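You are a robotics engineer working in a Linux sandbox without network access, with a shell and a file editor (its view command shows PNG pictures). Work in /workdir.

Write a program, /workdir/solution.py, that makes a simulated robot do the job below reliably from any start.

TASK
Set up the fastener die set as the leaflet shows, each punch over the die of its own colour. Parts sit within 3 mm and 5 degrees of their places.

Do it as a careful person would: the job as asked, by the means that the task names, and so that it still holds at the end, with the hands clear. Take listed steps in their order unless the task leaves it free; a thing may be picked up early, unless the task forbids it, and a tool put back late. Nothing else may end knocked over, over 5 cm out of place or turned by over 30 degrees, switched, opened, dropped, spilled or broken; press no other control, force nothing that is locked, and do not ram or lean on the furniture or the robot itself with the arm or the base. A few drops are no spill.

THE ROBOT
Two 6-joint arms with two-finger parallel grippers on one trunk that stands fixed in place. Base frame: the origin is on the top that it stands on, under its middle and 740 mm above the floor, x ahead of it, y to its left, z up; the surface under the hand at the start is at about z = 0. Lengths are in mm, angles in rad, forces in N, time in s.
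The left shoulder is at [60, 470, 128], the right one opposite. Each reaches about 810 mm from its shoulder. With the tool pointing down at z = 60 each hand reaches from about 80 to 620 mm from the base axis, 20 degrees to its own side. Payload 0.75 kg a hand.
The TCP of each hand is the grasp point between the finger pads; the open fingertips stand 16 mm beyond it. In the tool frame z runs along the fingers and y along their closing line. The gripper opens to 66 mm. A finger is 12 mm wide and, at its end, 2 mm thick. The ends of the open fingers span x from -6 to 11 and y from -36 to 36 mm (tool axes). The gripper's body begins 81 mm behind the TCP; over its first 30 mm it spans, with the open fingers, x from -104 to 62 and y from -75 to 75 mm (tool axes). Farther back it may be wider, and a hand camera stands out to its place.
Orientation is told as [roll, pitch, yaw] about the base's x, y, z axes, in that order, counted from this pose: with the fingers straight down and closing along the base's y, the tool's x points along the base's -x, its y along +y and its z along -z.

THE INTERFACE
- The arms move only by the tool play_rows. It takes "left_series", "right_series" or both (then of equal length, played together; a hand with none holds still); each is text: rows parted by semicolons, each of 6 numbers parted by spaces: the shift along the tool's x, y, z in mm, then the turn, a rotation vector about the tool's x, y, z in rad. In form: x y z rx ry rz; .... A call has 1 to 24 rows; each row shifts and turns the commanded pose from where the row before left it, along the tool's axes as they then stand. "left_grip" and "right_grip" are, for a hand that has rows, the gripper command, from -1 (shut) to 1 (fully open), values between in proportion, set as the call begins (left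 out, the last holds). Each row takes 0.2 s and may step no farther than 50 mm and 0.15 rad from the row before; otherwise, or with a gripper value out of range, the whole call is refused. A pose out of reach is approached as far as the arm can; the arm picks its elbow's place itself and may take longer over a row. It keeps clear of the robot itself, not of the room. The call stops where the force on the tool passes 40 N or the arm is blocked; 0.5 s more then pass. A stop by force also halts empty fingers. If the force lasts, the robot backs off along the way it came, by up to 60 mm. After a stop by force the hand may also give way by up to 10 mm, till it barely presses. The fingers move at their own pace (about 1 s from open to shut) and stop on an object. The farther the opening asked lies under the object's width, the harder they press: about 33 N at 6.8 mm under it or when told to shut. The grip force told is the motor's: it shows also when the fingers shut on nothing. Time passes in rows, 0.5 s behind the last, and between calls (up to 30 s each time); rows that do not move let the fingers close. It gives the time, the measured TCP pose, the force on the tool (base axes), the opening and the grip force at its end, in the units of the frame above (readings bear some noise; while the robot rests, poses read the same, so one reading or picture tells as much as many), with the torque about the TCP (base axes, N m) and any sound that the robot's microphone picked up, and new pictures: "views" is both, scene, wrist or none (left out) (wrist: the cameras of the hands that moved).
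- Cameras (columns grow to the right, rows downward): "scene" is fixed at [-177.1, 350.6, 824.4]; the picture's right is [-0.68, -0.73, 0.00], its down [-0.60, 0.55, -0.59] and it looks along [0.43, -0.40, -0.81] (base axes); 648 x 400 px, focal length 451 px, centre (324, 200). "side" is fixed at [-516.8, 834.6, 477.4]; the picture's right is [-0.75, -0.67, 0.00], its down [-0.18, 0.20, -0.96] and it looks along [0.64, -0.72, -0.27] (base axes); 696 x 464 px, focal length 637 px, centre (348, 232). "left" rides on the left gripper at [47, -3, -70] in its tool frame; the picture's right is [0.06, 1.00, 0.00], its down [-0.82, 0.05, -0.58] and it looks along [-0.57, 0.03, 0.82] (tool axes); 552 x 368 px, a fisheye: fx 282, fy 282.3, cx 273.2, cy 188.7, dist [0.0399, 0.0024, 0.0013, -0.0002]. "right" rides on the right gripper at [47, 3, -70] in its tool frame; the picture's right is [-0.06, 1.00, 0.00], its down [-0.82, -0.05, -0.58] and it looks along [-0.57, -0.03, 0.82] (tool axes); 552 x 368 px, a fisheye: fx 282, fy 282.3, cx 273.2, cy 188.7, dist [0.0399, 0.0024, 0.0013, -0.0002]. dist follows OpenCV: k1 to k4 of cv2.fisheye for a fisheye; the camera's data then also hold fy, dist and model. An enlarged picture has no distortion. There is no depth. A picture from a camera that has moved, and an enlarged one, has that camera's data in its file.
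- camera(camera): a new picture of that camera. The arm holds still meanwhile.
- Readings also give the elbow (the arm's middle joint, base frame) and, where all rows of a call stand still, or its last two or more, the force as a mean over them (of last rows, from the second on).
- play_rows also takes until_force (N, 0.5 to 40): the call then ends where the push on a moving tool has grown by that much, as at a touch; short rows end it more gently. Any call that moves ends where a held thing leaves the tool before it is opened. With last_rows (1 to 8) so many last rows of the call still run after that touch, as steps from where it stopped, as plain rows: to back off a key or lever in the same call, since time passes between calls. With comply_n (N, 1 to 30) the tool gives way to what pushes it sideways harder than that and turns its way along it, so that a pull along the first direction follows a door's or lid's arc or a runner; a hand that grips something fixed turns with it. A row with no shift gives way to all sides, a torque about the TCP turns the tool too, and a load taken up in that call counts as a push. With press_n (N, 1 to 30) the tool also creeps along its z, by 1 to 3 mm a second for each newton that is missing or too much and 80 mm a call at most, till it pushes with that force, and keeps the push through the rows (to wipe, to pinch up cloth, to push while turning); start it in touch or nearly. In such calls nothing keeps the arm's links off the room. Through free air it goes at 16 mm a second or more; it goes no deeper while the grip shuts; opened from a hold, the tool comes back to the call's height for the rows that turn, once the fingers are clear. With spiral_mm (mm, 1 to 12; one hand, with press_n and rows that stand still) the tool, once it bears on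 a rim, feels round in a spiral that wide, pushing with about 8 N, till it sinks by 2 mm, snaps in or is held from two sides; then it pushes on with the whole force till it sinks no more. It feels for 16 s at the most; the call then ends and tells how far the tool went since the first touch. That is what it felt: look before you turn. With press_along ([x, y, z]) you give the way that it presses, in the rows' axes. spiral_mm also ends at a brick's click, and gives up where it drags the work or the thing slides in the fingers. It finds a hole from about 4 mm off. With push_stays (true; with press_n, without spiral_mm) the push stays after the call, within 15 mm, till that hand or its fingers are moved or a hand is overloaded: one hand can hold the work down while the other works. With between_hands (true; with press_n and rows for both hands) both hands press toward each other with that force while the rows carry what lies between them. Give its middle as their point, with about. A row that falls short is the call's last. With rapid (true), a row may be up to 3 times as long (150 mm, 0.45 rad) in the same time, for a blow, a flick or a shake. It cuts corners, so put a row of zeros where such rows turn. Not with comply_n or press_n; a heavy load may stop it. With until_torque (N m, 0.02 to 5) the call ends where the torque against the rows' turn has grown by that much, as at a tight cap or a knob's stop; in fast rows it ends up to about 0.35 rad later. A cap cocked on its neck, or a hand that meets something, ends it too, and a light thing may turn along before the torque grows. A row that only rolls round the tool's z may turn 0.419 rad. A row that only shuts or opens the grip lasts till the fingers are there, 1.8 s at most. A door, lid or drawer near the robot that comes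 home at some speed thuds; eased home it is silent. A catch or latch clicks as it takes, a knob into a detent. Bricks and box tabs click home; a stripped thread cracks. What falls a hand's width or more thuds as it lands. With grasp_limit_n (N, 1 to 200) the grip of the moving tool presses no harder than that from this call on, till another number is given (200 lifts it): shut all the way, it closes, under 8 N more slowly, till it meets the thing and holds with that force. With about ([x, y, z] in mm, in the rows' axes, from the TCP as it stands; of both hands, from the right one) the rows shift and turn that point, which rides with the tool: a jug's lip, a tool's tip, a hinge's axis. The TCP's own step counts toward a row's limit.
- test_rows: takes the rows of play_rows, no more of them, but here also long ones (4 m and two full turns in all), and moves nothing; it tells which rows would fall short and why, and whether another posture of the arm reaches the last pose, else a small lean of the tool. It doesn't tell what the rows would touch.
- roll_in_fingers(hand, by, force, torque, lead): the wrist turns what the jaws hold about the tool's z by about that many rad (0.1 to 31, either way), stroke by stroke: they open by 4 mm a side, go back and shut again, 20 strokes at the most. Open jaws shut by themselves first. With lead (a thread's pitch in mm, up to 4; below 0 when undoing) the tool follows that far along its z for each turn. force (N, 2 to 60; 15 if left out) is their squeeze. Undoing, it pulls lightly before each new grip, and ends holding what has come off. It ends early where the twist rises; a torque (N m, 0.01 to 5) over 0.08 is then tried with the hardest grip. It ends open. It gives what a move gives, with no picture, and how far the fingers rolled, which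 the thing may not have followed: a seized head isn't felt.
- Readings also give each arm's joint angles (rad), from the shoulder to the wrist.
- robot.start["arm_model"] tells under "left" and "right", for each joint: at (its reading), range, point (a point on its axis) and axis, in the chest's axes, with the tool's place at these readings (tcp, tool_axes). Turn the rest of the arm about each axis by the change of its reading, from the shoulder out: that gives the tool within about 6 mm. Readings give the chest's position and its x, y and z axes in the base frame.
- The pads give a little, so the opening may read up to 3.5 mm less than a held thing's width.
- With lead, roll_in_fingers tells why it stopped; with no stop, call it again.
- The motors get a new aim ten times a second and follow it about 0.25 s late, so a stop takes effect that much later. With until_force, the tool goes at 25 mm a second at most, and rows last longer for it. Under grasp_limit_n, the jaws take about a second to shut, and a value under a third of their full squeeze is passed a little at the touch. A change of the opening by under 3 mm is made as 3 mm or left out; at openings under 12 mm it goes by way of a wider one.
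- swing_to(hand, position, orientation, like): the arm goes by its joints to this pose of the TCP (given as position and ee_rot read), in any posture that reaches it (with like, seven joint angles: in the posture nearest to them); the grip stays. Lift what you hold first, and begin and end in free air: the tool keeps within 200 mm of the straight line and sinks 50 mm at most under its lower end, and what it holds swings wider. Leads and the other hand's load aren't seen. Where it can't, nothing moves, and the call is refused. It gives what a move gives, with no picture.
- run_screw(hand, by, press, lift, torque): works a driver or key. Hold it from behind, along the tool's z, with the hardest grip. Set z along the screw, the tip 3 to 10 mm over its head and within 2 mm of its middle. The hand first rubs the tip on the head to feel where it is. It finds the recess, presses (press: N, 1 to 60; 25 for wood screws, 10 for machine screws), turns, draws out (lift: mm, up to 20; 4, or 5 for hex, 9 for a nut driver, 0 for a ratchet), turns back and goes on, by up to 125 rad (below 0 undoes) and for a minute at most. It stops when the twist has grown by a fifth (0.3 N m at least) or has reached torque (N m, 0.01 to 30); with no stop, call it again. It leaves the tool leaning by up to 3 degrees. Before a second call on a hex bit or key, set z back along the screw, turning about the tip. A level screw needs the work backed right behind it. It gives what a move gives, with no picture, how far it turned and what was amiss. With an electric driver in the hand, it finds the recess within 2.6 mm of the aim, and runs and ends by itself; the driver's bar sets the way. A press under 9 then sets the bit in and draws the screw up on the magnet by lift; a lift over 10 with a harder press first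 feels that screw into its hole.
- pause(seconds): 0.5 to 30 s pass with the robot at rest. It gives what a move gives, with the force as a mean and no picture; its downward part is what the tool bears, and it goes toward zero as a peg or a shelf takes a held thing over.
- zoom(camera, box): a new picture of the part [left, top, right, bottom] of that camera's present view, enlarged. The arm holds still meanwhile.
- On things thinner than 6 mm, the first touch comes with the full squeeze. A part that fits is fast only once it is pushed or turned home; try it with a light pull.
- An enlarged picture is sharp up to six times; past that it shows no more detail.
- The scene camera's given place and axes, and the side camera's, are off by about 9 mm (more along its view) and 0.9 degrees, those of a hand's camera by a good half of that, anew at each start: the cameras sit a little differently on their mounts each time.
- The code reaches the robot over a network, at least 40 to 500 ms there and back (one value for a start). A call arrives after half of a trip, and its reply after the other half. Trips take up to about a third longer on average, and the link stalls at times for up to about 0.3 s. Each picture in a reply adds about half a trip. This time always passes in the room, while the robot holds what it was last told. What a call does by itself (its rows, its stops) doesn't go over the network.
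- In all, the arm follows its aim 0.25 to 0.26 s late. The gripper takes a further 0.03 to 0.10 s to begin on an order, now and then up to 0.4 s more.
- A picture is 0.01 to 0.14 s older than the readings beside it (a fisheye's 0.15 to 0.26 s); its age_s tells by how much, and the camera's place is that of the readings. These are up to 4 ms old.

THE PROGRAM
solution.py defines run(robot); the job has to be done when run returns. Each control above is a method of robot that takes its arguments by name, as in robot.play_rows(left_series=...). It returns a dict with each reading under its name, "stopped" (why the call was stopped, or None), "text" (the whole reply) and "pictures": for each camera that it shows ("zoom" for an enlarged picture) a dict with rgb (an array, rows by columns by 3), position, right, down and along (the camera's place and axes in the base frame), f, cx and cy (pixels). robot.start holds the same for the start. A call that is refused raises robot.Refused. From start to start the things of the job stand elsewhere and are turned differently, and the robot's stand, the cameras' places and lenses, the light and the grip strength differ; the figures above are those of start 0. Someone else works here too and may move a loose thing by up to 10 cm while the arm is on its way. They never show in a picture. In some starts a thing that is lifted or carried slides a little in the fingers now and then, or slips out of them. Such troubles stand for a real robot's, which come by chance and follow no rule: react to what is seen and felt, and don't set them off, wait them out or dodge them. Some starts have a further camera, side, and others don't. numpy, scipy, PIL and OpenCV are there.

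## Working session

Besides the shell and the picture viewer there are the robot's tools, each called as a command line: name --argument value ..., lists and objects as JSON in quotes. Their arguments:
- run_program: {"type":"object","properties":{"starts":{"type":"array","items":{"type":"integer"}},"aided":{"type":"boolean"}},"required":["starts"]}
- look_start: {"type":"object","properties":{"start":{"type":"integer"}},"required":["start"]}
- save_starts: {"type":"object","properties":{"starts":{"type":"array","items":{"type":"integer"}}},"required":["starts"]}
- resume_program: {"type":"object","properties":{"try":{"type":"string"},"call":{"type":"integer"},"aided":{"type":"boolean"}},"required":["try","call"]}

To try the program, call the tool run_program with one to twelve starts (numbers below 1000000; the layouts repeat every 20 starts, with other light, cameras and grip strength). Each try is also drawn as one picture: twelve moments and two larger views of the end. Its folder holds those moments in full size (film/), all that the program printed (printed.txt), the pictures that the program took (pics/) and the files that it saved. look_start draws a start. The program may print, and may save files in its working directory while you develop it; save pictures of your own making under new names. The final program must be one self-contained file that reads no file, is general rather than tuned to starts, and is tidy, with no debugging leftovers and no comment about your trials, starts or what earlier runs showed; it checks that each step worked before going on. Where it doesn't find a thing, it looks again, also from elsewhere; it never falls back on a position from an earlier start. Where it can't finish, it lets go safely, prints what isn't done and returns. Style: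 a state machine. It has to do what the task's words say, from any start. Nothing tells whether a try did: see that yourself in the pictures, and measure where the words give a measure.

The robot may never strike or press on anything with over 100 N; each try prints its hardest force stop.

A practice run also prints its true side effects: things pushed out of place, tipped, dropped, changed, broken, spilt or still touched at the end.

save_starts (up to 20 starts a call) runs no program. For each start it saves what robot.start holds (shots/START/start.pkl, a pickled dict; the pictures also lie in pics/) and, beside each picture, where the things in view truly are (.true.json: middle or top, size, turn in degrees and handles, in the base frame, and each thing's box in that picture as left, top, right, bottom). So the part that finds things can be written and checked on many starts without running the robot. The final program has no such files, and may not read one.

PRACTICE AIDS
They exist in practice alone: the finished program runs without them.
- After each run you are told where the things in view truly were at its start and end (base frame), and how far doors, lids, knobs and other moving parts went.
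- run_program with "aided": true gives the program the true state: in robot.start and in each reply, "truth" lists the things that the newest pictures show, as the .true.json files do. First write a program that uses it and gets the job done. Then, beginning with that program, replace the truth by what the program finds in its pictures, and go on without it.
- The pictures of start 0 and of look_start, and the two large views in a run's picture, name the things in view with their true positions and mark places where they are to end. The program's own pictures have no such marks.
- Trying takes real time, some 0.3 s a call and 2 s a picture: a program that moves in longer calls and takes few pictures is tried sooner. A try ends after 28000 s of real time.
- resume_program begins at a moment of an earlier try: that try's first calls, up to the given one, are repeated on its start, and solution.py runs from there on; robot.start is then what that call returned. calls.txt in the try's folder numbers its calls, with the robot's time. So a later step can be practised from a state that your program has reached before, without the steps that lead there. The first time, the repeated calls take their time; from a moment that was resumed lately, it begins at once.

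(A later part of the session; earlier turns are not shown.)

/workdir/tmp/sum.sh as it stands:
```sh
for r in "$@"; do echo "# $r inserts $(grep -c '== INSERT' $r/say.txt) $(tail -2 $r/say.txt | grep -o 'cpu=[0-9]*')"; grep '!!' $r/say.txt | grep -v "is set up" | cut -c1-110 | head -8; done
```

```bash
cd /workdir && cat src/80_bench.py; cat dev/e9.py
```

```text
# ---------------------------------------------------------------- the bench: what is where

PARKED = np.array([0.0, -0.5, 1.75, 0.0, 1.6, 0.0])
# Until the leaflet is found, it may stand anywhere but at the arms' own feet.
UNEXPLORED = [box((-900, -300, 0), (900, 300, 272), False), box((250, -900, 0), (900, 900, 272), False),
              box((-900, -900, 0), (-150, 900, 272), False)]
WALLS = [box((-900, y, 0), (900, y + 300, 900), False) for y in (-905, 605)]    # may begin beside the arms' feet
LOW_AIR = box((-900, -900, 0), (900, 900, 100), False)      # where things may stand that have not been seen yet
LOWEST_AIR = box((-900, -900, 0), (900, 900, 36), False)    # where a part may stand that has been moved since
TABLE_CELLS = np.array(list(itertools.product(range(-270, 631, 60), range(-540, 541, 60), [10])), float)
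EYES = np.array(list(itertools.product(range(-200, 601, 100), range(-500, 501, 100), (260, 340, 420, 500))), float)
GAZES = np.array([rot(lean * DEG * heading(yaw * DEG)) @ TOOL_DOWN @ rot(roll * DEG * EZ)
                  for lean in (0, 25, 45) for yaw in range(0, 360 if lean else 1, 60) for roll in range(0, 360, 30)])
STAR = np.vstack([np.eye(3), -np.eye(3)])
# Three pictures take in what a hand's camera sees past the open fingers; these are their corners.
WIDE_PICTURES = np.array([[[-0.85, -0.72, 1], [0.05, -0.1, 1]], [[-0.05, -0.72, 1], [0.85, -0.1, 1]],
                          [[-0.45, -0.4, 1], [0.45, 0.6, 1]]])


def in_sight(eyes, points, solids):
    """Which of the points each eye sees from above, past the solids."""
    toward = unit(eyes[:, None] - points)
    clear = toward[..., 2] > 0.5
    for solid in solids:
        eye, point = np.nonzero(clear & (norm(np.cross(toward, solid.T[:3, 3] - points)) < norm(solid.half)))
        if solid.opaque and len(eye):
            rays = np.linspace(points[point] + 30 * toward[eye, point], eyes[eye], 25)
            clear[eye, point] = solid.distance(rays).min(0) > 3
    return clear


def lookouts(arm, eyes, points, solids):
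    """The postures that put the hand's camera at one of the eyes: each with that eye and the points in sight."""
    cameras = np.tile(np.eye(4), (len(eyes), len(GAZES), 1, 1))
    cameras[..., :3, :3], cameras[..., :3, 3] = GAZES, eyes[:, None]
    q = arm.joints_for(cameras @ inv(arm.mount))
    eye, gaze = np.nonzero(arm.slack(q) > 0.2)
    clear, rays = in_sight(eyes, points, solids)[eye], np.float32(points - eyes[:, None])
    for k, axes in enumerate(np.float32(GAZES)):
        x, y, z = np.moveaxis(rays[eye[gaze == k]] @ axes, -1, 0)
        clear[gaze == k] &= (np.abs(x) < np.where(y < -0.27 * z, 0.8, 0.27) * z) & (y > -0.7 * z) & (y < 0.55 * z)
    return q[eye, gaze], eye, clear


def best_free(arm, q, gains, solids):
    """The index of the most gainful posture that is well clear of everything and can be got to, or None."""
    order = np.argsort(-gains)[:min((gains > 0).sum(), 4000)]
    for first in range(0, len(order), 200):
        batch = order[first:first + 200]
        for i in batch[arm.room(q[batch], solids, FULL_OPENING).min(1) >= 22][:3]:
            if free_route(arm, q[i], solids, FULL_OPENING, 150):
                return i
    return None


def hide(views, solids):
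    for view, solid in itertools.product(views, solids):
        view.hide(solid.hull(), 2)


class Bench:
    """Keeps track of the things on the table, and sends the hand cameras to look for them."""

    def __init__(self, driver):
        self.driver, self.arms = driver, driver.arms
        self.parts = parts_in_order()
        self.base = self.leaflet = self.calibration = None
        self.wood = {}
        self.beyond = []        # the room past the table's edges
        self.bare = np.zeros((0, 3))        # places where the table was seen to be free
        self.leeway = 0.0       # by how much the generous model of the hand may overlap things at a station
        self.working = self.arms[0]
        self.chance = np.random.default_rng(0)

    def robot_solids(self, arm):
        others = [solid for other in self.arms if other is not arm for solid in other.moving_solids(PARKED)]
        return TRUNK + others + [solid for each in self.arms for solid in each.stand_solids()]

    def things(self, without=None):
        """The solids of all that is known to be on the table."""
        known = [(BASE_SOLIDS, self.base), (LEAFLET.solids, self.leaflet)] + [(prop.solids, T) for prop, T in self.wood.items()]
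        known += [(part.shape.solids, part.T) for part in self.parts if part is not without]
        return [solid for solids, T in known if T is not None for solid in placed(solids, T)]

    def solids(self, arm, without=None):
        """All that an arm has to keep clear of while the other one is parked."""
        unknown = UNEXPLORED if self.leaflet is None else self.beyond
        return [TABLE] + WALLS + unknown + self.robot_solids(arm) + self.things(without)

    def park(self, arm):
        if norm(arm.q - PARKED) > 0.1:
            others = [solid for other in self.arms if other is not arm for solid in other.moving_solids(other.q)]
            self.driver.travel(arm, PARKED, self.solids(arm) + others)

    def go(self, arm, q, opening=FULL_OPENING, air=LOW_AIR):
        for other in self.arms:
            if other is not arm:
                self.park(other)
        self.working = arm
        self.driver.travel(arm, q, self.solids(arm) + [air], opening)

    def look(self, points):
        arm = self.working
        view = self.driver.look(arm, points)
        eye = view.T[:3, 3]
        hide([view], [solid for solid in self.robot_solids(arm) + arm.moving_solids(arm.q)[:1]
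                      if solid.distance(eye) < norm(points.mean(0) - eye)])
        return view

    def look_wide(self):
        return [self.look(apply(self.working.tool @ self.working.mount, 2000 * corners)) for corners in WIDE_PICTURES]

    def tour(self, points, wants, least):
        """Take the cameras from one lookout to the next while that shows enough of the points from a new side.
        At each, yield the indices of those points."""
        eyes = EYES + self.chance.uniform(-40, 40, 3) * [1, 1, 0.2]
        solids = {arm: self.solids(arm) + [LOW_AIR] for arm in self.arms}
        options = {arm: lookouts(arm, eyes, points, solids[arm]) for arm in self.arms}
        toward = unit(eyes[:, None] - points)
        quality = np.clip(450 / norm(eyes[:, None] - points), 0, 1.1) ** 2 * np.clip(5 * toward[..., 2] - 2.4, 0, 1)
        news = np.ones_like(quality)
        while True:
            choices = []
            for arm, (q, eye, sight) in options.items():
                effort = 1 + 0.1 * apart(q, arm.q) + 0.7 * (arm is not self.working)
                gains = (sight * (wants * quality * news)[eye]).sum(1)
                i = best_free(arm, q, (gains > least) * gains / effort, solids[arm])
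                if i is not None:
                    choices.append((gains[i] / effort[i], arm, q[i], eye[i], sight[i]))
            if not choices:
                return
            _, arm, q, eye, sight = max(choices, key=lambda choice: choice[0])
            self.go(arm, q)
            yield np.nonzero(sight & (quality[eye] * news[eye] > 0.06))[0]
            news *= np.where(sight, 0.5 * np.clip(norm(toward - toward[eye]) / 0.6, 0, 1) ** 2, 1)

    def look_at_base(self, T):
        return self.look(apply(T, box_corners((-125, -45, 0), (125, 45, 50))))

    def find_base(self):
        for _ in self.tour(TABLE_CELLS, np.exp(-(norm(TABLE_CELLS - 200 * EX) / 250) ** 2), 0.5):
            greys = [plan_of([view], ["grey"], 15) for view in self.look_wide()]
            grey = np.fmax.reduce(greys)
            for score, T in match_outline(grey, 1 - grey, BASE_SOLIDS[:1], 2):
                if score < 1.5:
                    break
                view = self.look_at_base(T)
                other, fit = sorted((sight_base(view, guess) for guess in (T, half_turned(T))), key=lambda fit: fit.score)
                if fit.support > max(0.62, other.support + 0.04) and fit.seen > 0.7:
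                    self.base = levelled(fit.T)
                    self.calibration = Calibration(self.arms, self.base)
                    self.learn(view, fit)
                    return

    def learn(self, view, fit):
        self.calibration.add(view.arm, view, fit)
        self.base = self.calibration.base

    def calibrate(self, arm, count):
        """Sight the base from postures that differ as much as may be, until the arm has count sightings."""
        sightings = self.calibration.sightings[arm]
        tried = [q for q, *_ in sightings]
        while len(sightings) < count and len(tried) < count + 3:
            solids = self.solids(arm) + [LOW_AIR]
            q, eye, sight = lookouts(arm, EYES, apply(self.base, box_corners((-95, -25, 30), (95, 25, 50))), solids)
            unlike = np.min([norm((q - other) * [1, 1, 1, 1, 1, 0.4]) for other in tried], axis=0, initial=2)
            i = best_free(arm, q, sight.all(1) * unlike / norm(EYES[eye] - self.base[:3, 3]), solids)
            if i is None:
                return
            tried.append(q[i])
            self.go(arm, q[i])
            view = self.look_at_base(self.base)
            fit = sight_base(view, self.base)
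            if fit.support > 0.58 and fit.seen > 0.5:
                self.learn(view, fit)

    def survey(self, around=None):
        """Wide views of the whole table, or of the surroundings of a point."""
        wants = np.ones(len(TABLE_CELLS)) if around is None else np.exp(-(norm((TABLE_CELLS - around)[:, :2]) / 150) ** 2)
        least = (0.035 if around is None else 0.12) * wants.sum()
        return [view for _ in self.tour(TABLE_CELLS, wants, least) for view in self.look_wide()]

    def map_table(self, views):
        """Find the leaflet, the table's edges and its free places."""
        fit = find_leaflet(views, self.base)
        if fit.support > 0.33:
            self.leaflet = fit.T
        if self.leaflet is None:
            raise Trouble("the leaflet was not found")
        hide(views, placed(LEAFLET.solids, self.leaflet))
        room = PLAN_CELL * cv2.distanceTransform(np.uint8(plan_of(views, ["green"], 0) > 0.5), cv2.DIST_L2, 5)
        self.bare = PLAN[::8, ::8][room[::8, ::8] > 50]
        table = apply(inv(self.base), PLAN[room > 25])
        middle, half = (table.max(0) + table.min(0)) / 2, np.ptp(table, axis=0) / 2
        self.beyond = [Solid(self.base @ pose(middle + side * (half + 1070)), (1000, 1000, 272), opaque=False)
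                       for side in (EX, -EX, EY, -EY)]

    def close_ups(self, points, outlines):
        """Enlarged views of each outline, from up to three sides."""
        views, wants = [[] for _ in points], np.ones(len(points))
        for shown in self.tour(np.array(points), wants, 0.1):
            for k in shown[wants[shown] > 0]:
                view = self.look(outlines[k])
                if view.shows(view.project(points[k])):
                    views[k].append(view)
                    wants[k] = len(views[k]) < 3
        return views

    def find_parts(self, views):
        """Look for the parts whose place is unknown: in the wide views first, then closely where those show something."""
        hide(views, placed(LEAFLET.solids, self.leaflet))
        plate = next(part for part in self.parts if part.shape is PLATE)
        if plate.T is None and (fit := find_plate(views)).support > 0.3:
            close = self.close_ups([fit.T[:3, 3]], [self.outline(plate, fit.T, 15)])[0]
            if close and (fit := search_plate(close, fit.T)).support > 0.55:
                self.note(plate, fit.T)
        hide(views, [] if plate.T is None else plate.solids())
        for prop in (HOLDER, REST):
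            if (fit := find_wood(views, prop)).support > 0.42:
                self.wood[prop] = levelled(fit.T)
                hide(views, placed(prop.solids, fit.T))
        hide(views, self.things())
        missing = lambda: [part for part in self.parts if part.T is None and part is not plate]
        spots = odd_spots(views)
        on_base = list(apply(self.base, [(x, 0, 30) for x in (-100, *SOCKET_X.values(), 100)]))
        for group in (spots[:len(missing()) + 1], on_base + spots[len(missing()) + 1:14]):
            if not missing() or not group:
                continue
            sights = list(zip(self.close_ups(group, [spot + 32 * STAR for spot in group]), group))
            for axes, (close, spot) in itertools.product((UPRIGHT, ANY_WAY), sights):
                if close and missing() and self.part_at(spot) is None:
                    nearest_first = sorted(missing(), key=lambda part: norm(self.seat_of(part)[:3, 3] - spot))
                    support, part, T = recognise(close, spot, nearest_first, axes)
                    least = 0.66 if axes is UPRIGHT else 0.54 if distance_to(self.things(), spot) < 25 else 0.44
                    if part and support > least and self.part_at(T[:3, 3]) is None:
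                        self.note(part, T)

    def seat_of(self, part):
        return self.base @ part.seat

    def note(self, part, T):
        part.T, part.seated = T, part.matches(T, self.seat_of(part))

    def part_at(self, point):
        return next((part for part in self.parts if part.T is not None and norm((part.T[:3, 3] - point)[:2]) < 13
                     and abs(part.T[2, 3] - point[2]) < 25), None)

    def outline(self, part, T, margin):
        return np.vstack([solid.grown(margin).hull() for solid in part.solids(T)])

    def sight(self, part, T, spreads):
        """Fit a part that should be at T in new pictures from the working hand. The spreads about T are searched
        in turn until a fit is borne out well."""
        best = Fit(T)
        for spread in spreads:
            if best.support < 0.78:
                view = self.look(self.outline(part, T, 5 + 1.5 * norm(spread.T).max()))
                fit = search_near(view, part.shape, T, spread, self.things(part))
                if fit.support > best.support + 0.08 and fit.seen > 0.25:
                    best = Fit(right_way_round([view], part.shape, fit.T), fit.support)
        return best

    def sight_resting(self, part, T):
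        """The pose of a part that should rest at about T, or None if it is not there."""
        upright = abs(T[2, 2]) > 0.999
        fit = self.sight(part, T, [part.shape.spread(T, 2, 0.015 if upright else 0.06), part.shape.spread(T, 5, 0.15)])
        return fit.T if fit.support > (0.55 if upright else 0.47) else None

    def sight_seat(self, part):
        """The seat of the part in the hand, as that hand's camera sees it now."""
        arm, seat = self.working, self.seat_of(part)
        view = self.look(apply(self.base, box_corners((-100, -40, 22), (100, 40, 22))))
        hide([view], [solid.grown(1) for solid in placed(arm.load, arm.tool)])
        spread = [1.0] * 3 + [0.008] * 3
        if part.shape is PUNCH:
            plate = next(other for other in self.parts if other.shape is PLATE)
            T, model, covers = self.seat_of(plate), PLATE.edges, self.things(plate)
        else:
            T, model, covers = self.base, base_edges, self.things(part)[len(BASE_SOLIDS):]
        model = unhidden(model, T, covers)
        fit = max((refine([view], model, T, spread, blur) for blur in (1, 2, 3.5)), key=lambda fit: fit.score)
        return fit.T @ inv(T) @ seat if fit.support > 0.45 else seat

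    def astray(self):
        """The parts that count as seated, but that views from three sides do not show in their seats."""
        seated = [part for part in self.parts if part.seated]
        top = apply(self.base, [(0, 0, PLATE_TOP)])
        views = [self.look(apply(self.base, box_corners((-90, -25, 20), (90, 25, 95))))
                 for _ in itertools.islice(self.tour(top + 70 * np.outer([-1, 0, 1], self.base[:3, 0]), 1, 0.1), 3)]
        astray = []
        for part in seated:
            seat = self.seat_of(part)
            model = unhidden(part.shape.edges, seat, self.things(part))
            plain = [view for view in views if view.shows(project_edges(view, model, seat)[1]).sum() > 45]
            if plain:
                fit = fit_each(plain, model, seat, part.shape.spread(seat, 1.5, 0.03), 1.5)
                if fit.support < 0.45 or not part.matches(fit.T, seat):
                    astray.append(part)
        return astray


def _d(c): return (np.asarray(c)*[1,1,1,57.3,57.3,57.3]).round(1)
def _wrap(cls,name,after,before=None):
    f=getattr(cls,name)
    def g(self,*a,**k):
        if before: before(self,*a,**k)
        r=f(self,*a,**k); after(r,self,*a,**k); return r
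    setattr(cls,name,g)
def _t():
    return next(d['t'] for n,k,d in LOG[0].log[::-1] if 't' in d)
def _snap(job):
    b=job.bench
    EXTRA.setdefault('snaps',[]).append(dict(call=len(LOG[0].log)-1,state=TAG[0],x=None if b.calibration is None else b.calibration.x.copy(),base=b.base,leaflet=b.leaflet,wood={p.name:T for p,T in b.wood.items()},beyond=[(s.T,s.half) for s in b.beyond],bare=b.bare,
        parts=[(p.T,p.seated) for p in b.parts],part=job.part and job.part.name,held=job.held,q=[a.q.copy() for a in b.arms],working=b.working.name))
for _s in State:
    if _s is not State.DONE:
        def _b(self,_s=_s):
            TAG[0]=_s.name.lower(); _snap(self); say('==',_s.name,self.part.name if self.part else '','t=%d cpu=%d'%(_t(),time.process_time()))
        _wrap(Job,_s.name.lower(),lambda *a:None,_b)
_wrap(Bench,'sight',lambda r,s,part,T,*a,**k:say('  sight',part.name,'v%d'%(len(VIEWS)-1),'sup %.2f seen %.2f'%(r.support,r.seen),_d(change_to(T,r.T))))
_wrap(Bench,'sight_seat',lambda r,s,part,*a,**k:say('  seat','v%d'%(len(VIEWS)-1),_d(change_to(s.base@part.seat,r))))
_wrap(Bench,'find_parts',lambda r,s,*a,**k:say('  found',*['%s %s %d'%(p.name,p.T[:3,3].round(),57.3*angle(p.T[:3,2],EZ)) if p.T is not None else p.name+' MISSING' for p in s.parts if not p.seated],[p.name for p in s.wood]))
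_wrap(Driver,'settle',lambda r,s,arm,T,*a,**k:say('  settle',_d(change_to(T,arm.tool)),'F',arm.force))
_wrap(Driver,'straight',lambda r,s,arm,T,*a,**k:say('  straight z=%.1f'%T[2,3],_d(change_to(T,arm.tool)),'F',arm.force))
_wrap(Driver,'grip',lambda r,s,arm,o,*a,**k:say('  grip',o,arm.opening))
def _ch(r,job):
    if r is State.APPROACH:
        g=job.take; say('  plan',job.part.name,g.arm.name,'beta %d'%np.degrees(np.arctan2(-g.hold[0,2],-g.hold[2,2])),'open',g.opening,'stop',None if job.stop is None else job.stop.T[:3,3].round())
_wrap(Job,'choose',_ch)
_print=print
def print(*a,**k):
    _print(*a,**k)
    if 'file' not in k: say('!!',*a)
run=logged(run)
_fo=finish_of
def finish_of(views,solids):
    r=_fo(views,solids); t=np.vstack([v.tones[np.any([v.hull_mask(s.hull()) for s in solids],axis=0)&(v.hidden==0)]-v.table_tones for v in views]).mean(0)
    say('  finish',r,len(solids),solids[0].T[:3,3].round(),t); return r
_rc=recognise
def recognise(views,spot,parts,axes):
    r=_rc(views,spot,parts,axes); say('  recog',[v.index for v in views],spot.round(),len(axes),(round(float(r[0]),2),r[1] and r[1].name)); return r
```

run_program --starts '[308,301,304,305,307]' --aided true

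```text
start 308: the program ran to its end; ended at 2410 s after 1302 calls; force stops 0; side effects: none; picture: runs/019_start308/film.png
truly, at the start (base frame, mm): snap die middle [34.0, 100.0, 12.0], turned 111.0 degrees; snap punch middle [53.0, -350.0, 19.0], turned -123.0 degrees; eyelet die middle [284.0, 34.0, 12.0], turned 146.0 degrees; eyelet punch middle [110.0, 23.0, 31.0], turned 100.0 degrees; rivet die middle [163.0, 244.0, 12.0], turned -13.0 degrees; rivet punch middle [181.0, -4.0, 19.0], turned -22.0 degrees; die spring middle [163.0, 168.0, 20.0], turned -33.0 degrees; die spring middle [-47.0, 163.0, 20.0], turned 10.0 degrees; punch plate middle [69.0, -119.0, 18.0], turned -19.0 degrees; punch holder middle [200.0, -240.0, 17.0], turned -90.0 degrees; plate rest middle [100.0, -270.0, 6.0], turned -90.0 degrees
truly, at the end (base frame, mm): snap die middle [110.0, 24.0, 24.0], turned -90.0 degrees; snap punch middle [110.0, 24.0, 72.0], turned 123.0 degrees; eyelet die middle [110.0, -10.0, 24.0], turned 145.0 degrees; eyelet punch middle [110.0, -10.0, 72.0], turned 87.0 degrees; rivet die middle [110.0, -44.0, 24.0], turned -40.0 degrees; rivet punch middle [110.0, -44.0, 72.0], turned 4.0 degrees; die spring middle [110.0, -78.0, 42.0], turned -38.0 degrees; die spring middle [110.0, 58.0, 42.0], turned 36.0 degrees; punch plate middle [110.0, -10.0, 69.0], turned 90.0 degrees; punch holder middle [200.0, -240.0, 17.0], turned -90.0 degrees; plate rest middle [100.0, -270.0, 6.0], turned -90.0 degrees
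APPROACH: the right spring is not where it was
No way was found to bring the punch plate to its seat.
No way was found to bring the snap punch to its seat.
No way was found to bring the snap punch to its seat.
No way was found to bring the snap punch to its seat.
GRASP: the right arm was sent out of its reach
No way was found to bring the snap punch to its seat.
GRASP: something holds the right hand back
GRASP: the right arm was sent out of its reach
GRASP: the right arm was sent out of its reach
GRASP: the right arm was sent out of its reach
GRASP: the right arm was sent out of its reach
APPROACH: the right arm was stopped: stopped in row 19 (right hand): the arm was blocked (arm near the robot's body); the commanded pose is now the measured one
The die set is set up.

start 301: the program ran to its end; ended at 974 s after 621 calls; force stops 0; side effects: none; picture: runs/019_start301/film.png
truly, at the start (base frame, mm): snap die middle [305.0, 102.0, 12.0], turned 80.0 degrees; snap punch middle [411.0, -143.0, 19.0], turned -64.0 degrees; eyelet die middle [220.0, 200.0, 12.0], turned -161.0 degrees; eyelet punch middle [471.0, 9.0, 19.0], turned 131.0 degrees; rivet die middle [288.0, 179.0, 12.0], turned 14.0 degrees; rivet punch middle [213.0, -285.0, 19.0], turned -28.0 degrees; die spring middle [371.0, 380.0, 20.0], turned -57.0 degrees; die spring middle [331.0, 274.0, 20.0], turned -51.0 degrees; punch plate middle [330.0, -366.0, 19.0], turned -92.0 degrees; punch holder middle [400.0, -290.0, 17.0], turned -90.0 degrees; leaflet middle [650.0, -37.0, 133.0], turned -96.0 degrees; plate rest middle [330.0, -366.0, 6.0], turned -92.0 degrees
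truly, at the end (base frame, mm): snap die middle [310.0, -26.0, 24.0], turned -127.0 degrees; snap punch middle [310.0, -25.0, 72.0], turned -31.0 degrees; eyelet die middle [310.0, -60.0, 24.0], turned -29.0 degrees; eyelet punch middle [310.0, -60.0, 72.0], turned 97.0 degrees; rivet die middle [310.0, -94.0, 24.0], turned -169.0 degrees; rivet punch middle [310.0, -93.0, 72.0], turned 1.0 degrees; die spring middle [310.0, 8.0, 42.0], turned -104.0 degrees; die spring middle [309.0, -128.0, 42.0], turned 46.0 degrees; punch plate middle [310.0, -60.0, 69.0], turned 90.0 degrees; plate rest middle [330.0, -366.0, 6.0], turned -92.0 degrees; punch holder middle [400.0, -290.0, 17.0], turned -90.0 degrees
The die set is set up.

start 304: the program ran to its end; ended at 960 s after 578 calls; force stops 0; side effects: none; picture: runs/019_start304/film.png
truly, at the start (base frame, mm): snap die middle [505.0, 0.0, 12.0], turned -11.0 degrees; snap punch middle [357.0, -424.0, 19.0], turned -179.0 degrees; eyelet die middle [416.0, -159.0, 12.0], turned -96.0 degrees; eyelet punch middle [487.0, -186.0, 19.0], turned 57.0 degrees; rivet die middle [310.0, 95.0, 12.0], turned -65.0 degrees; rivet punch middle [469.0, -312.0, 19.0], turned 60.0 degrees; die spring middle [429.0, 113.0, 20.0], turned 1.0 degrees; die spring middle [259.0, 180.0, 20.0], turned -18.0 degrees; punch plate middle [206.0, -322.0, 7.0], turned 110.0 degrees; punch holder middle [400.0, -290.0, 17.0], turned -90.0 degrees; plate rest middle [300.0, -320.0, 6.0], turned -90.0 degrees; leaflet middle [656.0, -52.0, 133.0], turned -96.0 degrees
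truly, at the end (base frame, mm): snap die middle [310.0, -26.0, 24.0], turned -20.0 degrees; snap punch middle [310.0, -26.0, 72.0], turned -107.0 degrees; eyelet die middle [310.0, -60.0, 24.0], turned -60.0 degrees; eyelet punch middle [310.0, -60.0, 72.0], turned 105.0 degrees; rivet die middle [310.0, -94.0, 24.0], turned 152.0 degrees; rivet punch middle [310.0, -93.0, 72.0], turned 128.0 degrees; die spring middle [310.0, 8.0, 42.0], turned -12.0 degrees; die spring middle [310.0, -128.0, 42.0], turned 98.0 degrees; punch plate middle [310.0, -60.0, 69.0], turned 90.0 degrees; plate rest middle [300.0, -320.0, 6.0], turned -90.0 degrees; punch holder middle [400.0, -290.0, 17.0], turned -90.0 degrees
INSERT: something holds the right hand back
The die set is set up.

start 305: the program ran to its end; ended at 1526 s after 870 calls; force stops 0; side effects: none; picture: runs/019_start305/film.png
truly, at the start (base frame, mm): snap die middle [321.0, -127.0, 12.0], turned 91.0 degrees; snap punch middle [144.0, -202.0, 19.0], turned 119.0 degrees; eyelet die middle [373.0, -87.0, 12.0], turned 10.0 degrees; eyelet punch middle [317.0, -199.0, 19.0], turned -153.0 degrees; rivet die middle [191.0, 350.0, 12.0], turned 99.0 degrees; rivet punch middle [150.0, -126.0, 19.0], turned 150.0 degrees; die spring middle [337.0, 56.0, 20.0], turned 70.0 degrees; die spring middle [216.0, 172.0, 20.0], turned 178.0 degrees; punch plate middle [225.0, -388.0, 16.0], turned 86.0 degrees; punch holder middle [300.0, -290.0, 17.0], turned -90.0 degrees; leaflet middle [542.0, -144.0, 133.0], turned -81.0 degrees; plate rest middle [186.0, -350.0, 6.0], turned -90.0 degrees
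truly, at the end (base frame, mm): snap die middle [210.0, -26.0, 24.0], turned 8.0 degrees; snap punch middle [211.0, -26.0, 72.0], turned 125.0 degrees; eyelet die middle [210.0, -60.0, 24.0], turned 32.0 degrees; eyelet punch middle [210.0, -60.0, 72.0], turned -152.0 degrees; rivet die middle [210.0, -94.0, 24.0], turned -83.0 degrees; rivet punch middle [210.0, -94.0, 72.0], turned -129.0 degrees; die spring middle [210.0, -128.0, 42.0], turned 145.0 degrees; die spring middle [210.0, 8.0, 42.0], turned 171.0 degrees; punch plate middle [210.0, -60.0, 69.0], turned 90.0 degrees; punch holder middle [300.0, -290.0, 17.0], turned -90.0 degrees; plate rest middle [168.0, -355.0, 6.0], turned -78.0 degrees
GRASP: the right arm was stopped: stopped in row 11 (right hand): the held thing left the tool; the commanded pose is now the measured one
GRASP: the left arm was stopped: stopped in row 9 (left hand): the held thing left the tool; the commanded pose is now the measured one
CARRY: the right spring has slipped out of the fingers
GRASP: the right arm was stopped: stopped in row 11 (right hand): the held thing left the tool; the commanded pose is now the measured one
The die set is set up.

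start 307: the program ran to its end; ended at 1004 s after 657 calls; force stops 0; side effects: none; picture: runs/019_start307/film.png
truly, at the start (base frame, mm): snap die middle [112.0, -32.0, 12.0], turned 77.0 degrees; snap punch middle [169.0, -327.0, 19.0], turned -136.0 degrees; eyelet die middle [360.0, 117.0, 12.0], turned -174.0 degrees; eyelet punch middle [313.0, -295.0, 19.0], turned -105.0 degrees; rivet die middle [253.0, 201.0, 12.0], turned 163.0 degrees; rivet punch middle [290.0, -382.0, 19.0], turned 66.0 degrees; die spring middle [316.0, 134.0, 20.0], turned 30.0 degrees; die spring middle [330.0, 75.0, 20.0], turned -78.0 degrees; punch plate middle [192.0, -256.0, 13.0], turned -170.0 degrees; leaflet middle [566.0, -64.0, 133.0], turned -83.0 degrees; punch holder middle [350.0, -340.0, 17.0], turned -90.0 degrees; plate rest middle [247.0, -373.0, 6.0], turned -89.0 degrees
truly, at the end (base frame, mm): snap die middle [260.0, -76.0, 24.0], turned 128.0 degrees; snap punch middle [260.0, -76.0, 72.0], turned 113.0 degrees; eyelet die middle [260.0, -110.0, 24.0], turned 75.0 degrees; eyelet punch middle [260.0, -111.0, 72.0], turned 154.0 degrees; rivet die middle [260.0, -144.0, 24.0], turned -14.0 degrees; rivet punch middle [260.0, -145.0, 72.0], turned 135.0 degrees; die spring middle [260.0, -42.0, 42.0], turned 39.0 degrees; die spring middle [260.0, -178.0, 42.0], turned -177.0 degrees; punch plate middle [260.0, -110.0, 69.0], turned -90.0 degrees; punch holder middle [350.0, -340.0, 17.0], turned -90.0 degrees; plate rest middle [247.0, -373.0, 6.0], turned -89.0 degrees
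INSERT: the left spring did not slide into its seat
The die set is set up.
```

```bash
cd /workdir && sh tmp/sum.sh runs/019_* && grep -n -B7 -A3 '!! GRASP\|!! CARRY' runs/019_start305/say.txt | cut -c1-170
```

```text
# runs/019_start301 inserts 9 cpu=48
# runs/019_start304 inserts 10 cpu=48
272 !! INSERT: something holds the right hand back
# runs/019_start305 inserts 9 cpu=97
248 !! GRASP: the right arm was stopped: stopped in row 11 (right hand): the held thing left the tool; the com
426 !! GRASP: the left arm was stopped: stopped in row 9 (left hand): the held thing left the tool; the comman
566 !! CARRY: the right spring has slipped out of the fingers
681 !! GRASP: the right arm was stopped: stopped in row 11 (right hand): the held thing left the tool; the com
# runs/019_start307 inserts 10 cpu=57
421 !! INSERT: the left spring did not slide into its seat
# runs/019_start308 inserts 9 cpu=151
407 !! APPROACH: the right spring is not where it was
529 !! No way was found to bring the punch plate to its seat.
602 !! No way was found to bring the snap punch to its seat.
646 !! No way was found to bring the snap punch to its seat.
694 !! No way was found to bring the snap punch to its seat.
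749 !! GRASP: the right arm was sent out of its reach
803 !! No way was found to bring the snap punch to its seat.
852 !! GRASP: something holds the right hand back
42-241   sight snap die v85 sup 0.87 seen 0.00 [-0.  -0.3 -0.3 -0.1  0.1 -0. ]
43-241 == GRASP snap die t=441 cpu=25
44-242   straight z=52.3 [-1.   1.8  1.3  0.3  0.2 -0.4] F [ 1.8 -1.4  2.2]
45-244   settle [-0.5 -0.6 -1.8 -0.3 -0.3  0.1] F [-1.5 -3.6  1.2]
46-245   straight z=28.3 [ 0.5 -0.4 -0.4  0.1  0.1 -0.4] F [-0.2  1.6  3.2]
47-245   settle [ 0.5 -0.4 -0.4  0.1  0.1 -0.4] F [-0.2  1.6  3.2]
48-247   grip 0 18.7
49:248 !! GRASP: the right arm was stopped: stopped in row 11 (right hand): the held thing left the tool; the commanded pose is now the measured one
50-248 == RECOVER snap die t=455 cpu=25
51-252   grip 26.0 26.0
52-253   straight z=150.0 [-0.6 -1.  -4.  -0.6  0.3  0. ] F [ 0.9  0.6 -4.5]
--
159-420   sight rivet die v125 sup 0.81 seen 0.00 [ 0.1  0.   0.1 -0.1 -0.1  0. ]
160-420 == GRASP rivet die t=772 cpu=64
161-421   straight z=51.8 [ 1.4 -1.2  0.8 -0.2 -0.2  0.3] F [1.  0.2 3.4]
162-421   settle [ 1.4 -1.2  0.8 -0.2 -0.2  0.3] F [1.  0.2 3.4]
163-422   straight z=27.8 [-0.1 -2.   0.4 -0.4 -0.1 -0.1] F [1.  0.  3.5]
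164-423   settle [ 0.  -0.4  0.5 -0.1 -0.1  0. ] F [-0.2 -1.1  2. ]
165-425   grip 0 18.6
166:426 !! GRASP: the left arm was stopped: stopped in row 9 (left hand): the held thing left the tool; the commanded pose is now the measured one
167-426 == RECOVER rivet die t=784 cpu=64
168-430   grip 26.0 26.0
169-431   straight z=150.0 [ 0.2  0.3 -0.6  0.1  0.3  0.1] F [ 0.5 -1.5 -3.1]
--
236-560   straight z=61.4 [-1.  -0.5 -0.2 -0.2 -0.1  0.1] F [0.5 0.7 3.2]
237-560   settle [-1.  -0.5 -0.2 -0.2 -0.1  0.1] F [0.5 0.7 3.2]
238-561   straight z=37.4 [ 1.2 -0.4  1.  -0.  -0.1  0.2] F [-0.6  1.6  2.9]
239-562   settle [-0.1 -0.3 -1.2  0.   0.3  0.1] F [-1.7 -0.5  1.8]
240-564   grip 0 20.6
241-565   straight z=80.4 [-0.5 -1.7 -2.4 -0.4  0.2 -0.1] F [ 1.6  1.2 -4.8]
242-565 == CARRY right spring t=1018 cpu=75
243:566 !! CARRY: the right spring has slipped out of the fingers
244-566 == RECOVER right spring t=1019 cpu=75
245-569   grip 27.6 28.0
246-570   straight z=150.0 [ 0.7 -1.  -2.4 -0.5 -0.1 -0.1] F [ 1.  -0.2 -3.9]
--
289-675   sight punch plate v185 sup 0.88 seen 0.00 [ 0.1 -0.2  0.4 -0.1 -0.8 -0. ]
290-675 == GRASP punch plate t=1207 cpu=82
291-676   straight z=51.2 [ 0.4 -0.6  0.4  0.1 -0.2 -0. ] F [ 0.9 -0.7  3.6]
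292-676   settle [ 0.4 -0.6  0.4  0.1 -0.2 -0. ] F [ 0.9 -0.7  3.6]
293-677   straight z=29.8 [ 0.9  1.5  0.5  0.2 -0.2 -0. ] F [ 1.3 -1.3  3.2]
294-678   settle [-0.2  0.1  0.2  0.1  0.2  0.1] F [-0.8  0.6  2.4]
295-680   grip 0 43.0
296:681 !! GRASP: the right arm was stopped: stopped in row 11 (right hand): the held thing left the tool; the commanded pose is now the measured one
297-681 == RECOVER punch plate t=1219 cpu=82
298-686   grip 48.0 48.2
299-687   straight z=150.0 [-0.8 -1.   1.6 -0.1 -0.2  0.2] F [ 0.3  0.1 -5.6]
```

View /workdir/runs/019_start305/film.png

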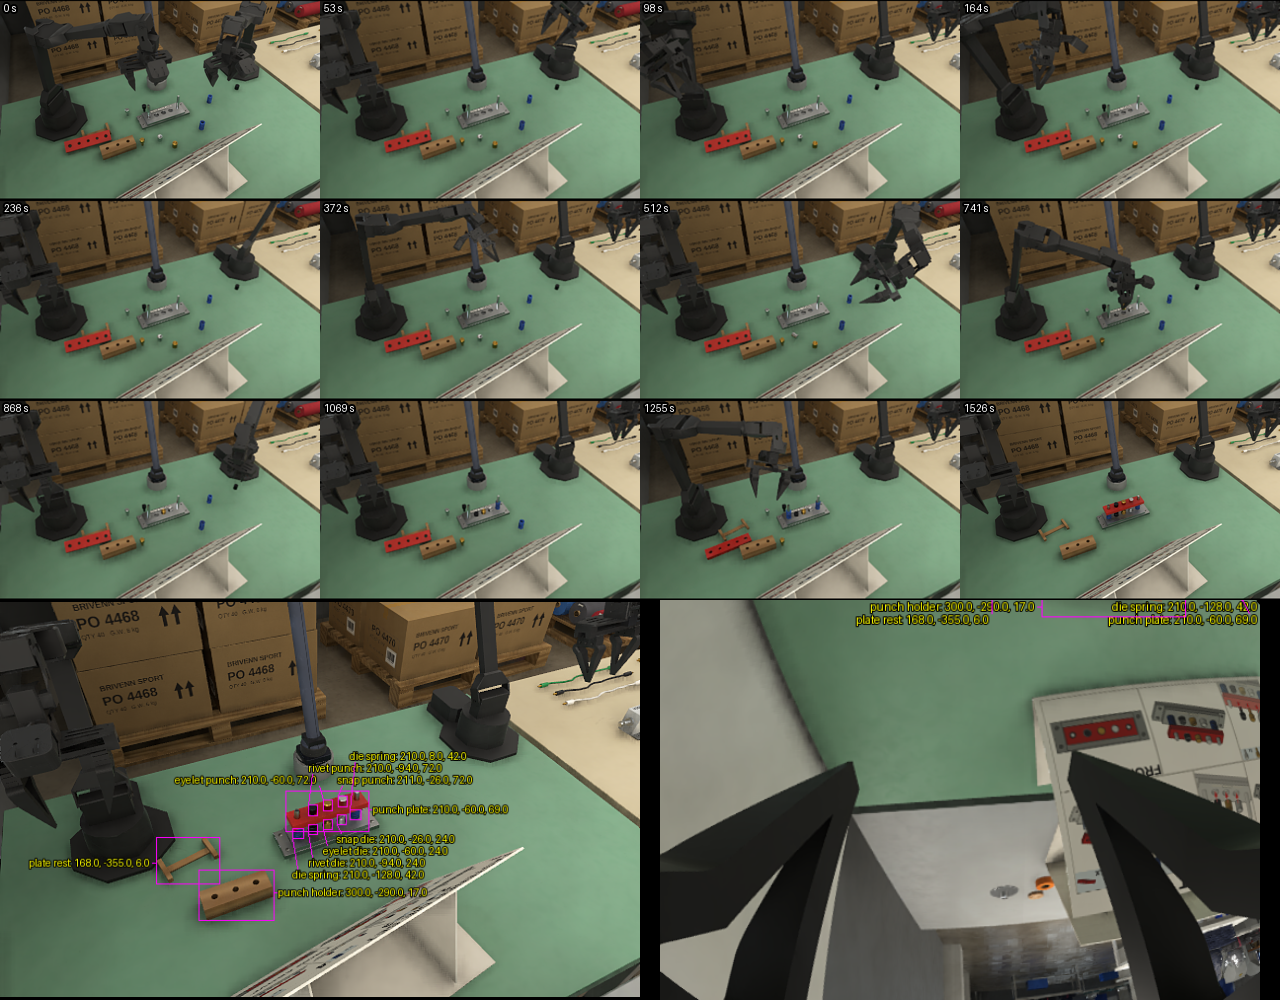

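```bash
cd /workdir && grep -n 'found\|plan' runs/019_start305/say.txt | cut -c1-330; grep -n -B7 -A3 '!! INSERT' runs/019_start304/say.txt runs/019_start307/say.txt | cut -d/ -f3 | cut -c1-170
```

```text
38:235   found snap die [ 317. -125.   12.] 0 eyelet die [369. -85.  12.] 0 rivet die [185. 351.  11.] 0 left spring [211. 173.  20.] 179 right spring [333.  57.  20.] 0 punch plate [ 221. -387.   15.] 26 snap punch [ 140. -201.   19.] 0 eyelet punch [ 313. -198.   19.] 0 rivet punch [ 146. -125.   19.] 0 ['punch holder', 'plate
40:235   plan snap die right beta 0 open 36.0 stop None
59:299   found snap die [ 297. -138.   10.] 89 eyelet die [369. -85.  12.] 0 rivet die [185. 351.  11.] 0 left spring [211. 173.  20.] 179 right spring [333.  57.  20.] 0 punch plate [ 221. -387.   15.] 26 snap punch [ 140. -201.   19.] 0 eyelet punch [ 313. -198.   19.] 0 rivet punch [ 146. -125.   19.] 0 ['punch holder', 'plat
61:299   plan snap die right beta 80 open 36.0 stop [  20. -110.   10.]
83:325   plan snap die right beta 45 open 36.0 stop [300. -10.  12.]
105:357   plan snap die right beta 0 open 36.0 stop None
131:386   plan eyelet die right beta 0 open 36.0 stop None
157:414   plan rivet die left beta -19 open 36.0 stop None
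174:476   found rivet die [182. 346.  11.] 0 left spring [211. 173.  20.] 179 right spring [333.  57.  20.] 0 punch plate [ 221. -387.   15.] 26 snap punch [ 140. -201.   19.] 0 eyelet punch [ 313. -198.   19.] 0 rivet punch [ 146. -125.   19.] 0 ['punch holder', 'plate rest']
176:476   plan rivet die left beta -19 open 36.0 stop None
202:518   plan left spring left beta -5 open 37.6 stop None
232:553   plan right spring right beta -19 open 37.6 stop None
251:620   found right spring [327.  58.  20.] 179 punch plate [ 221. -387.   15.] 26 snap punch [ 140. -201.   19.] 0 eyelet punch [ 313. -198.   19.] 0 rivet punch [ 146. -125.   19.] 0 ['punch holder', 'plate rest']
253:620   plan right spring right beta -19 open 37.6 stop None
287:671   plan punch plate right beta 0 open 58.0 stop None
302:725   found punch plate [ 238. -390.    7.] 1 snap punch [ 140. -201.   19.] 0 eyelet punch [ 313. -198.   19.] 0 rivet punch [ 146. -125.   19.] 0 ['punch holder', 'plate rest']
304:725   plan punch plate right beta 0 open 52.0 stop None
331:761   plan snap punch right beta 0 open 35.0 stop None
358:795   plan eyelet punch right beta 0 open 35.0 stop None
385:824   plan rivet punch right beta -5 open 35.0 stop None
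say.txt-51-261   sight snap die v87 sup 0.89 seen 0.00 [ 0.5  0.5 -0.1  0.1  0.   0. ]
say.txt-52-265   sight snap die v88 sup 0.90 seen 0.00 [ 0.1  0.1  0.2  0.  -0.  -0. ]
say.txt-53-265 == INSERT snap die t=459 cpu=28
say.txt-54-266   straight z=58.4 [ 0.7  1.3  1.7  0.2 -0.5  0. ] F [-0.3  1.7  2. ]
say.txt-55-268   seat v89 [0.3 0.2 0.3 0.  0.  0.1]
say.txt-56-269   sight snap die v90 sup 0.87 seen 0.00 [-0.1 -0.6 -0.2 -0.1  0.1  0. ]
say.txt-57-270   straight z=53.7 [ 1.   0.9  0.3  0.1 -0.3 -0. ] F [1.  1.4 2. ]
say.txt:58:272 !! INSERT: something holds the right hand back
say.txt-59-272 == RECOVER snap die t=467 cpu=28
say.txt-60-275   straight z=141.5 [-2.4 -1.7 -2.  -0.   0.4  0.1] F [ 0.4 -0.3 -6.1]
say.txt-61-275 == CARRY snap die t=474 cpu=28
--
say.txt-181-415   straight z=125.7 [ 0.8 -0.4  0.9 -0.3 -0.  -0.2] F [ 2.1 -2.2  2.5]
say.txt-182-416   straight z=111.7 [-0.4 -0.   3.9 -0.2  0.  -0.2] F [0.4 1.2 3.9]
say.txt-183-417   straight z=111.7 [-1.  -0.   1.1 -0.3 -0.  -0.2] F [ 1.4 -2.4  2.4]
say.txt-184-418   straight z=97.7 [-0.7  0.6  4.7 -0.3  0.  -0.2] F [0.7 0.7 5.7]
say.txt-185-419   straight z=97.7 [-1.2  1.   4.4 -0.1 -0.  -0.1] F [-4.2 12.4  0.8]
say.txt-186-420   straight z=97.7 [-1.8  1.3  4.3  0.1  0.1  0.1] F [-6.4 14.9  2.6]
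say.txt-187-421   straight z=97.7 [-2.4  1.6  4.2  0.2  0.1 -0. ] F [-2.7  6.   4.3]
say.txt:188:421 !! INSERT: the left spring did not slide into its seat
say.txt-189-421 == RECOVER left spring t=651 cpu=44
say.txt-190-424   straight z=150.0 [-0.  -0.5  0.4 -0.2  0.   0.3] F [ 0.1 -0.9 -4.7]
say.txt-191-424 == CARRY left spring t=656 cpu=44
```

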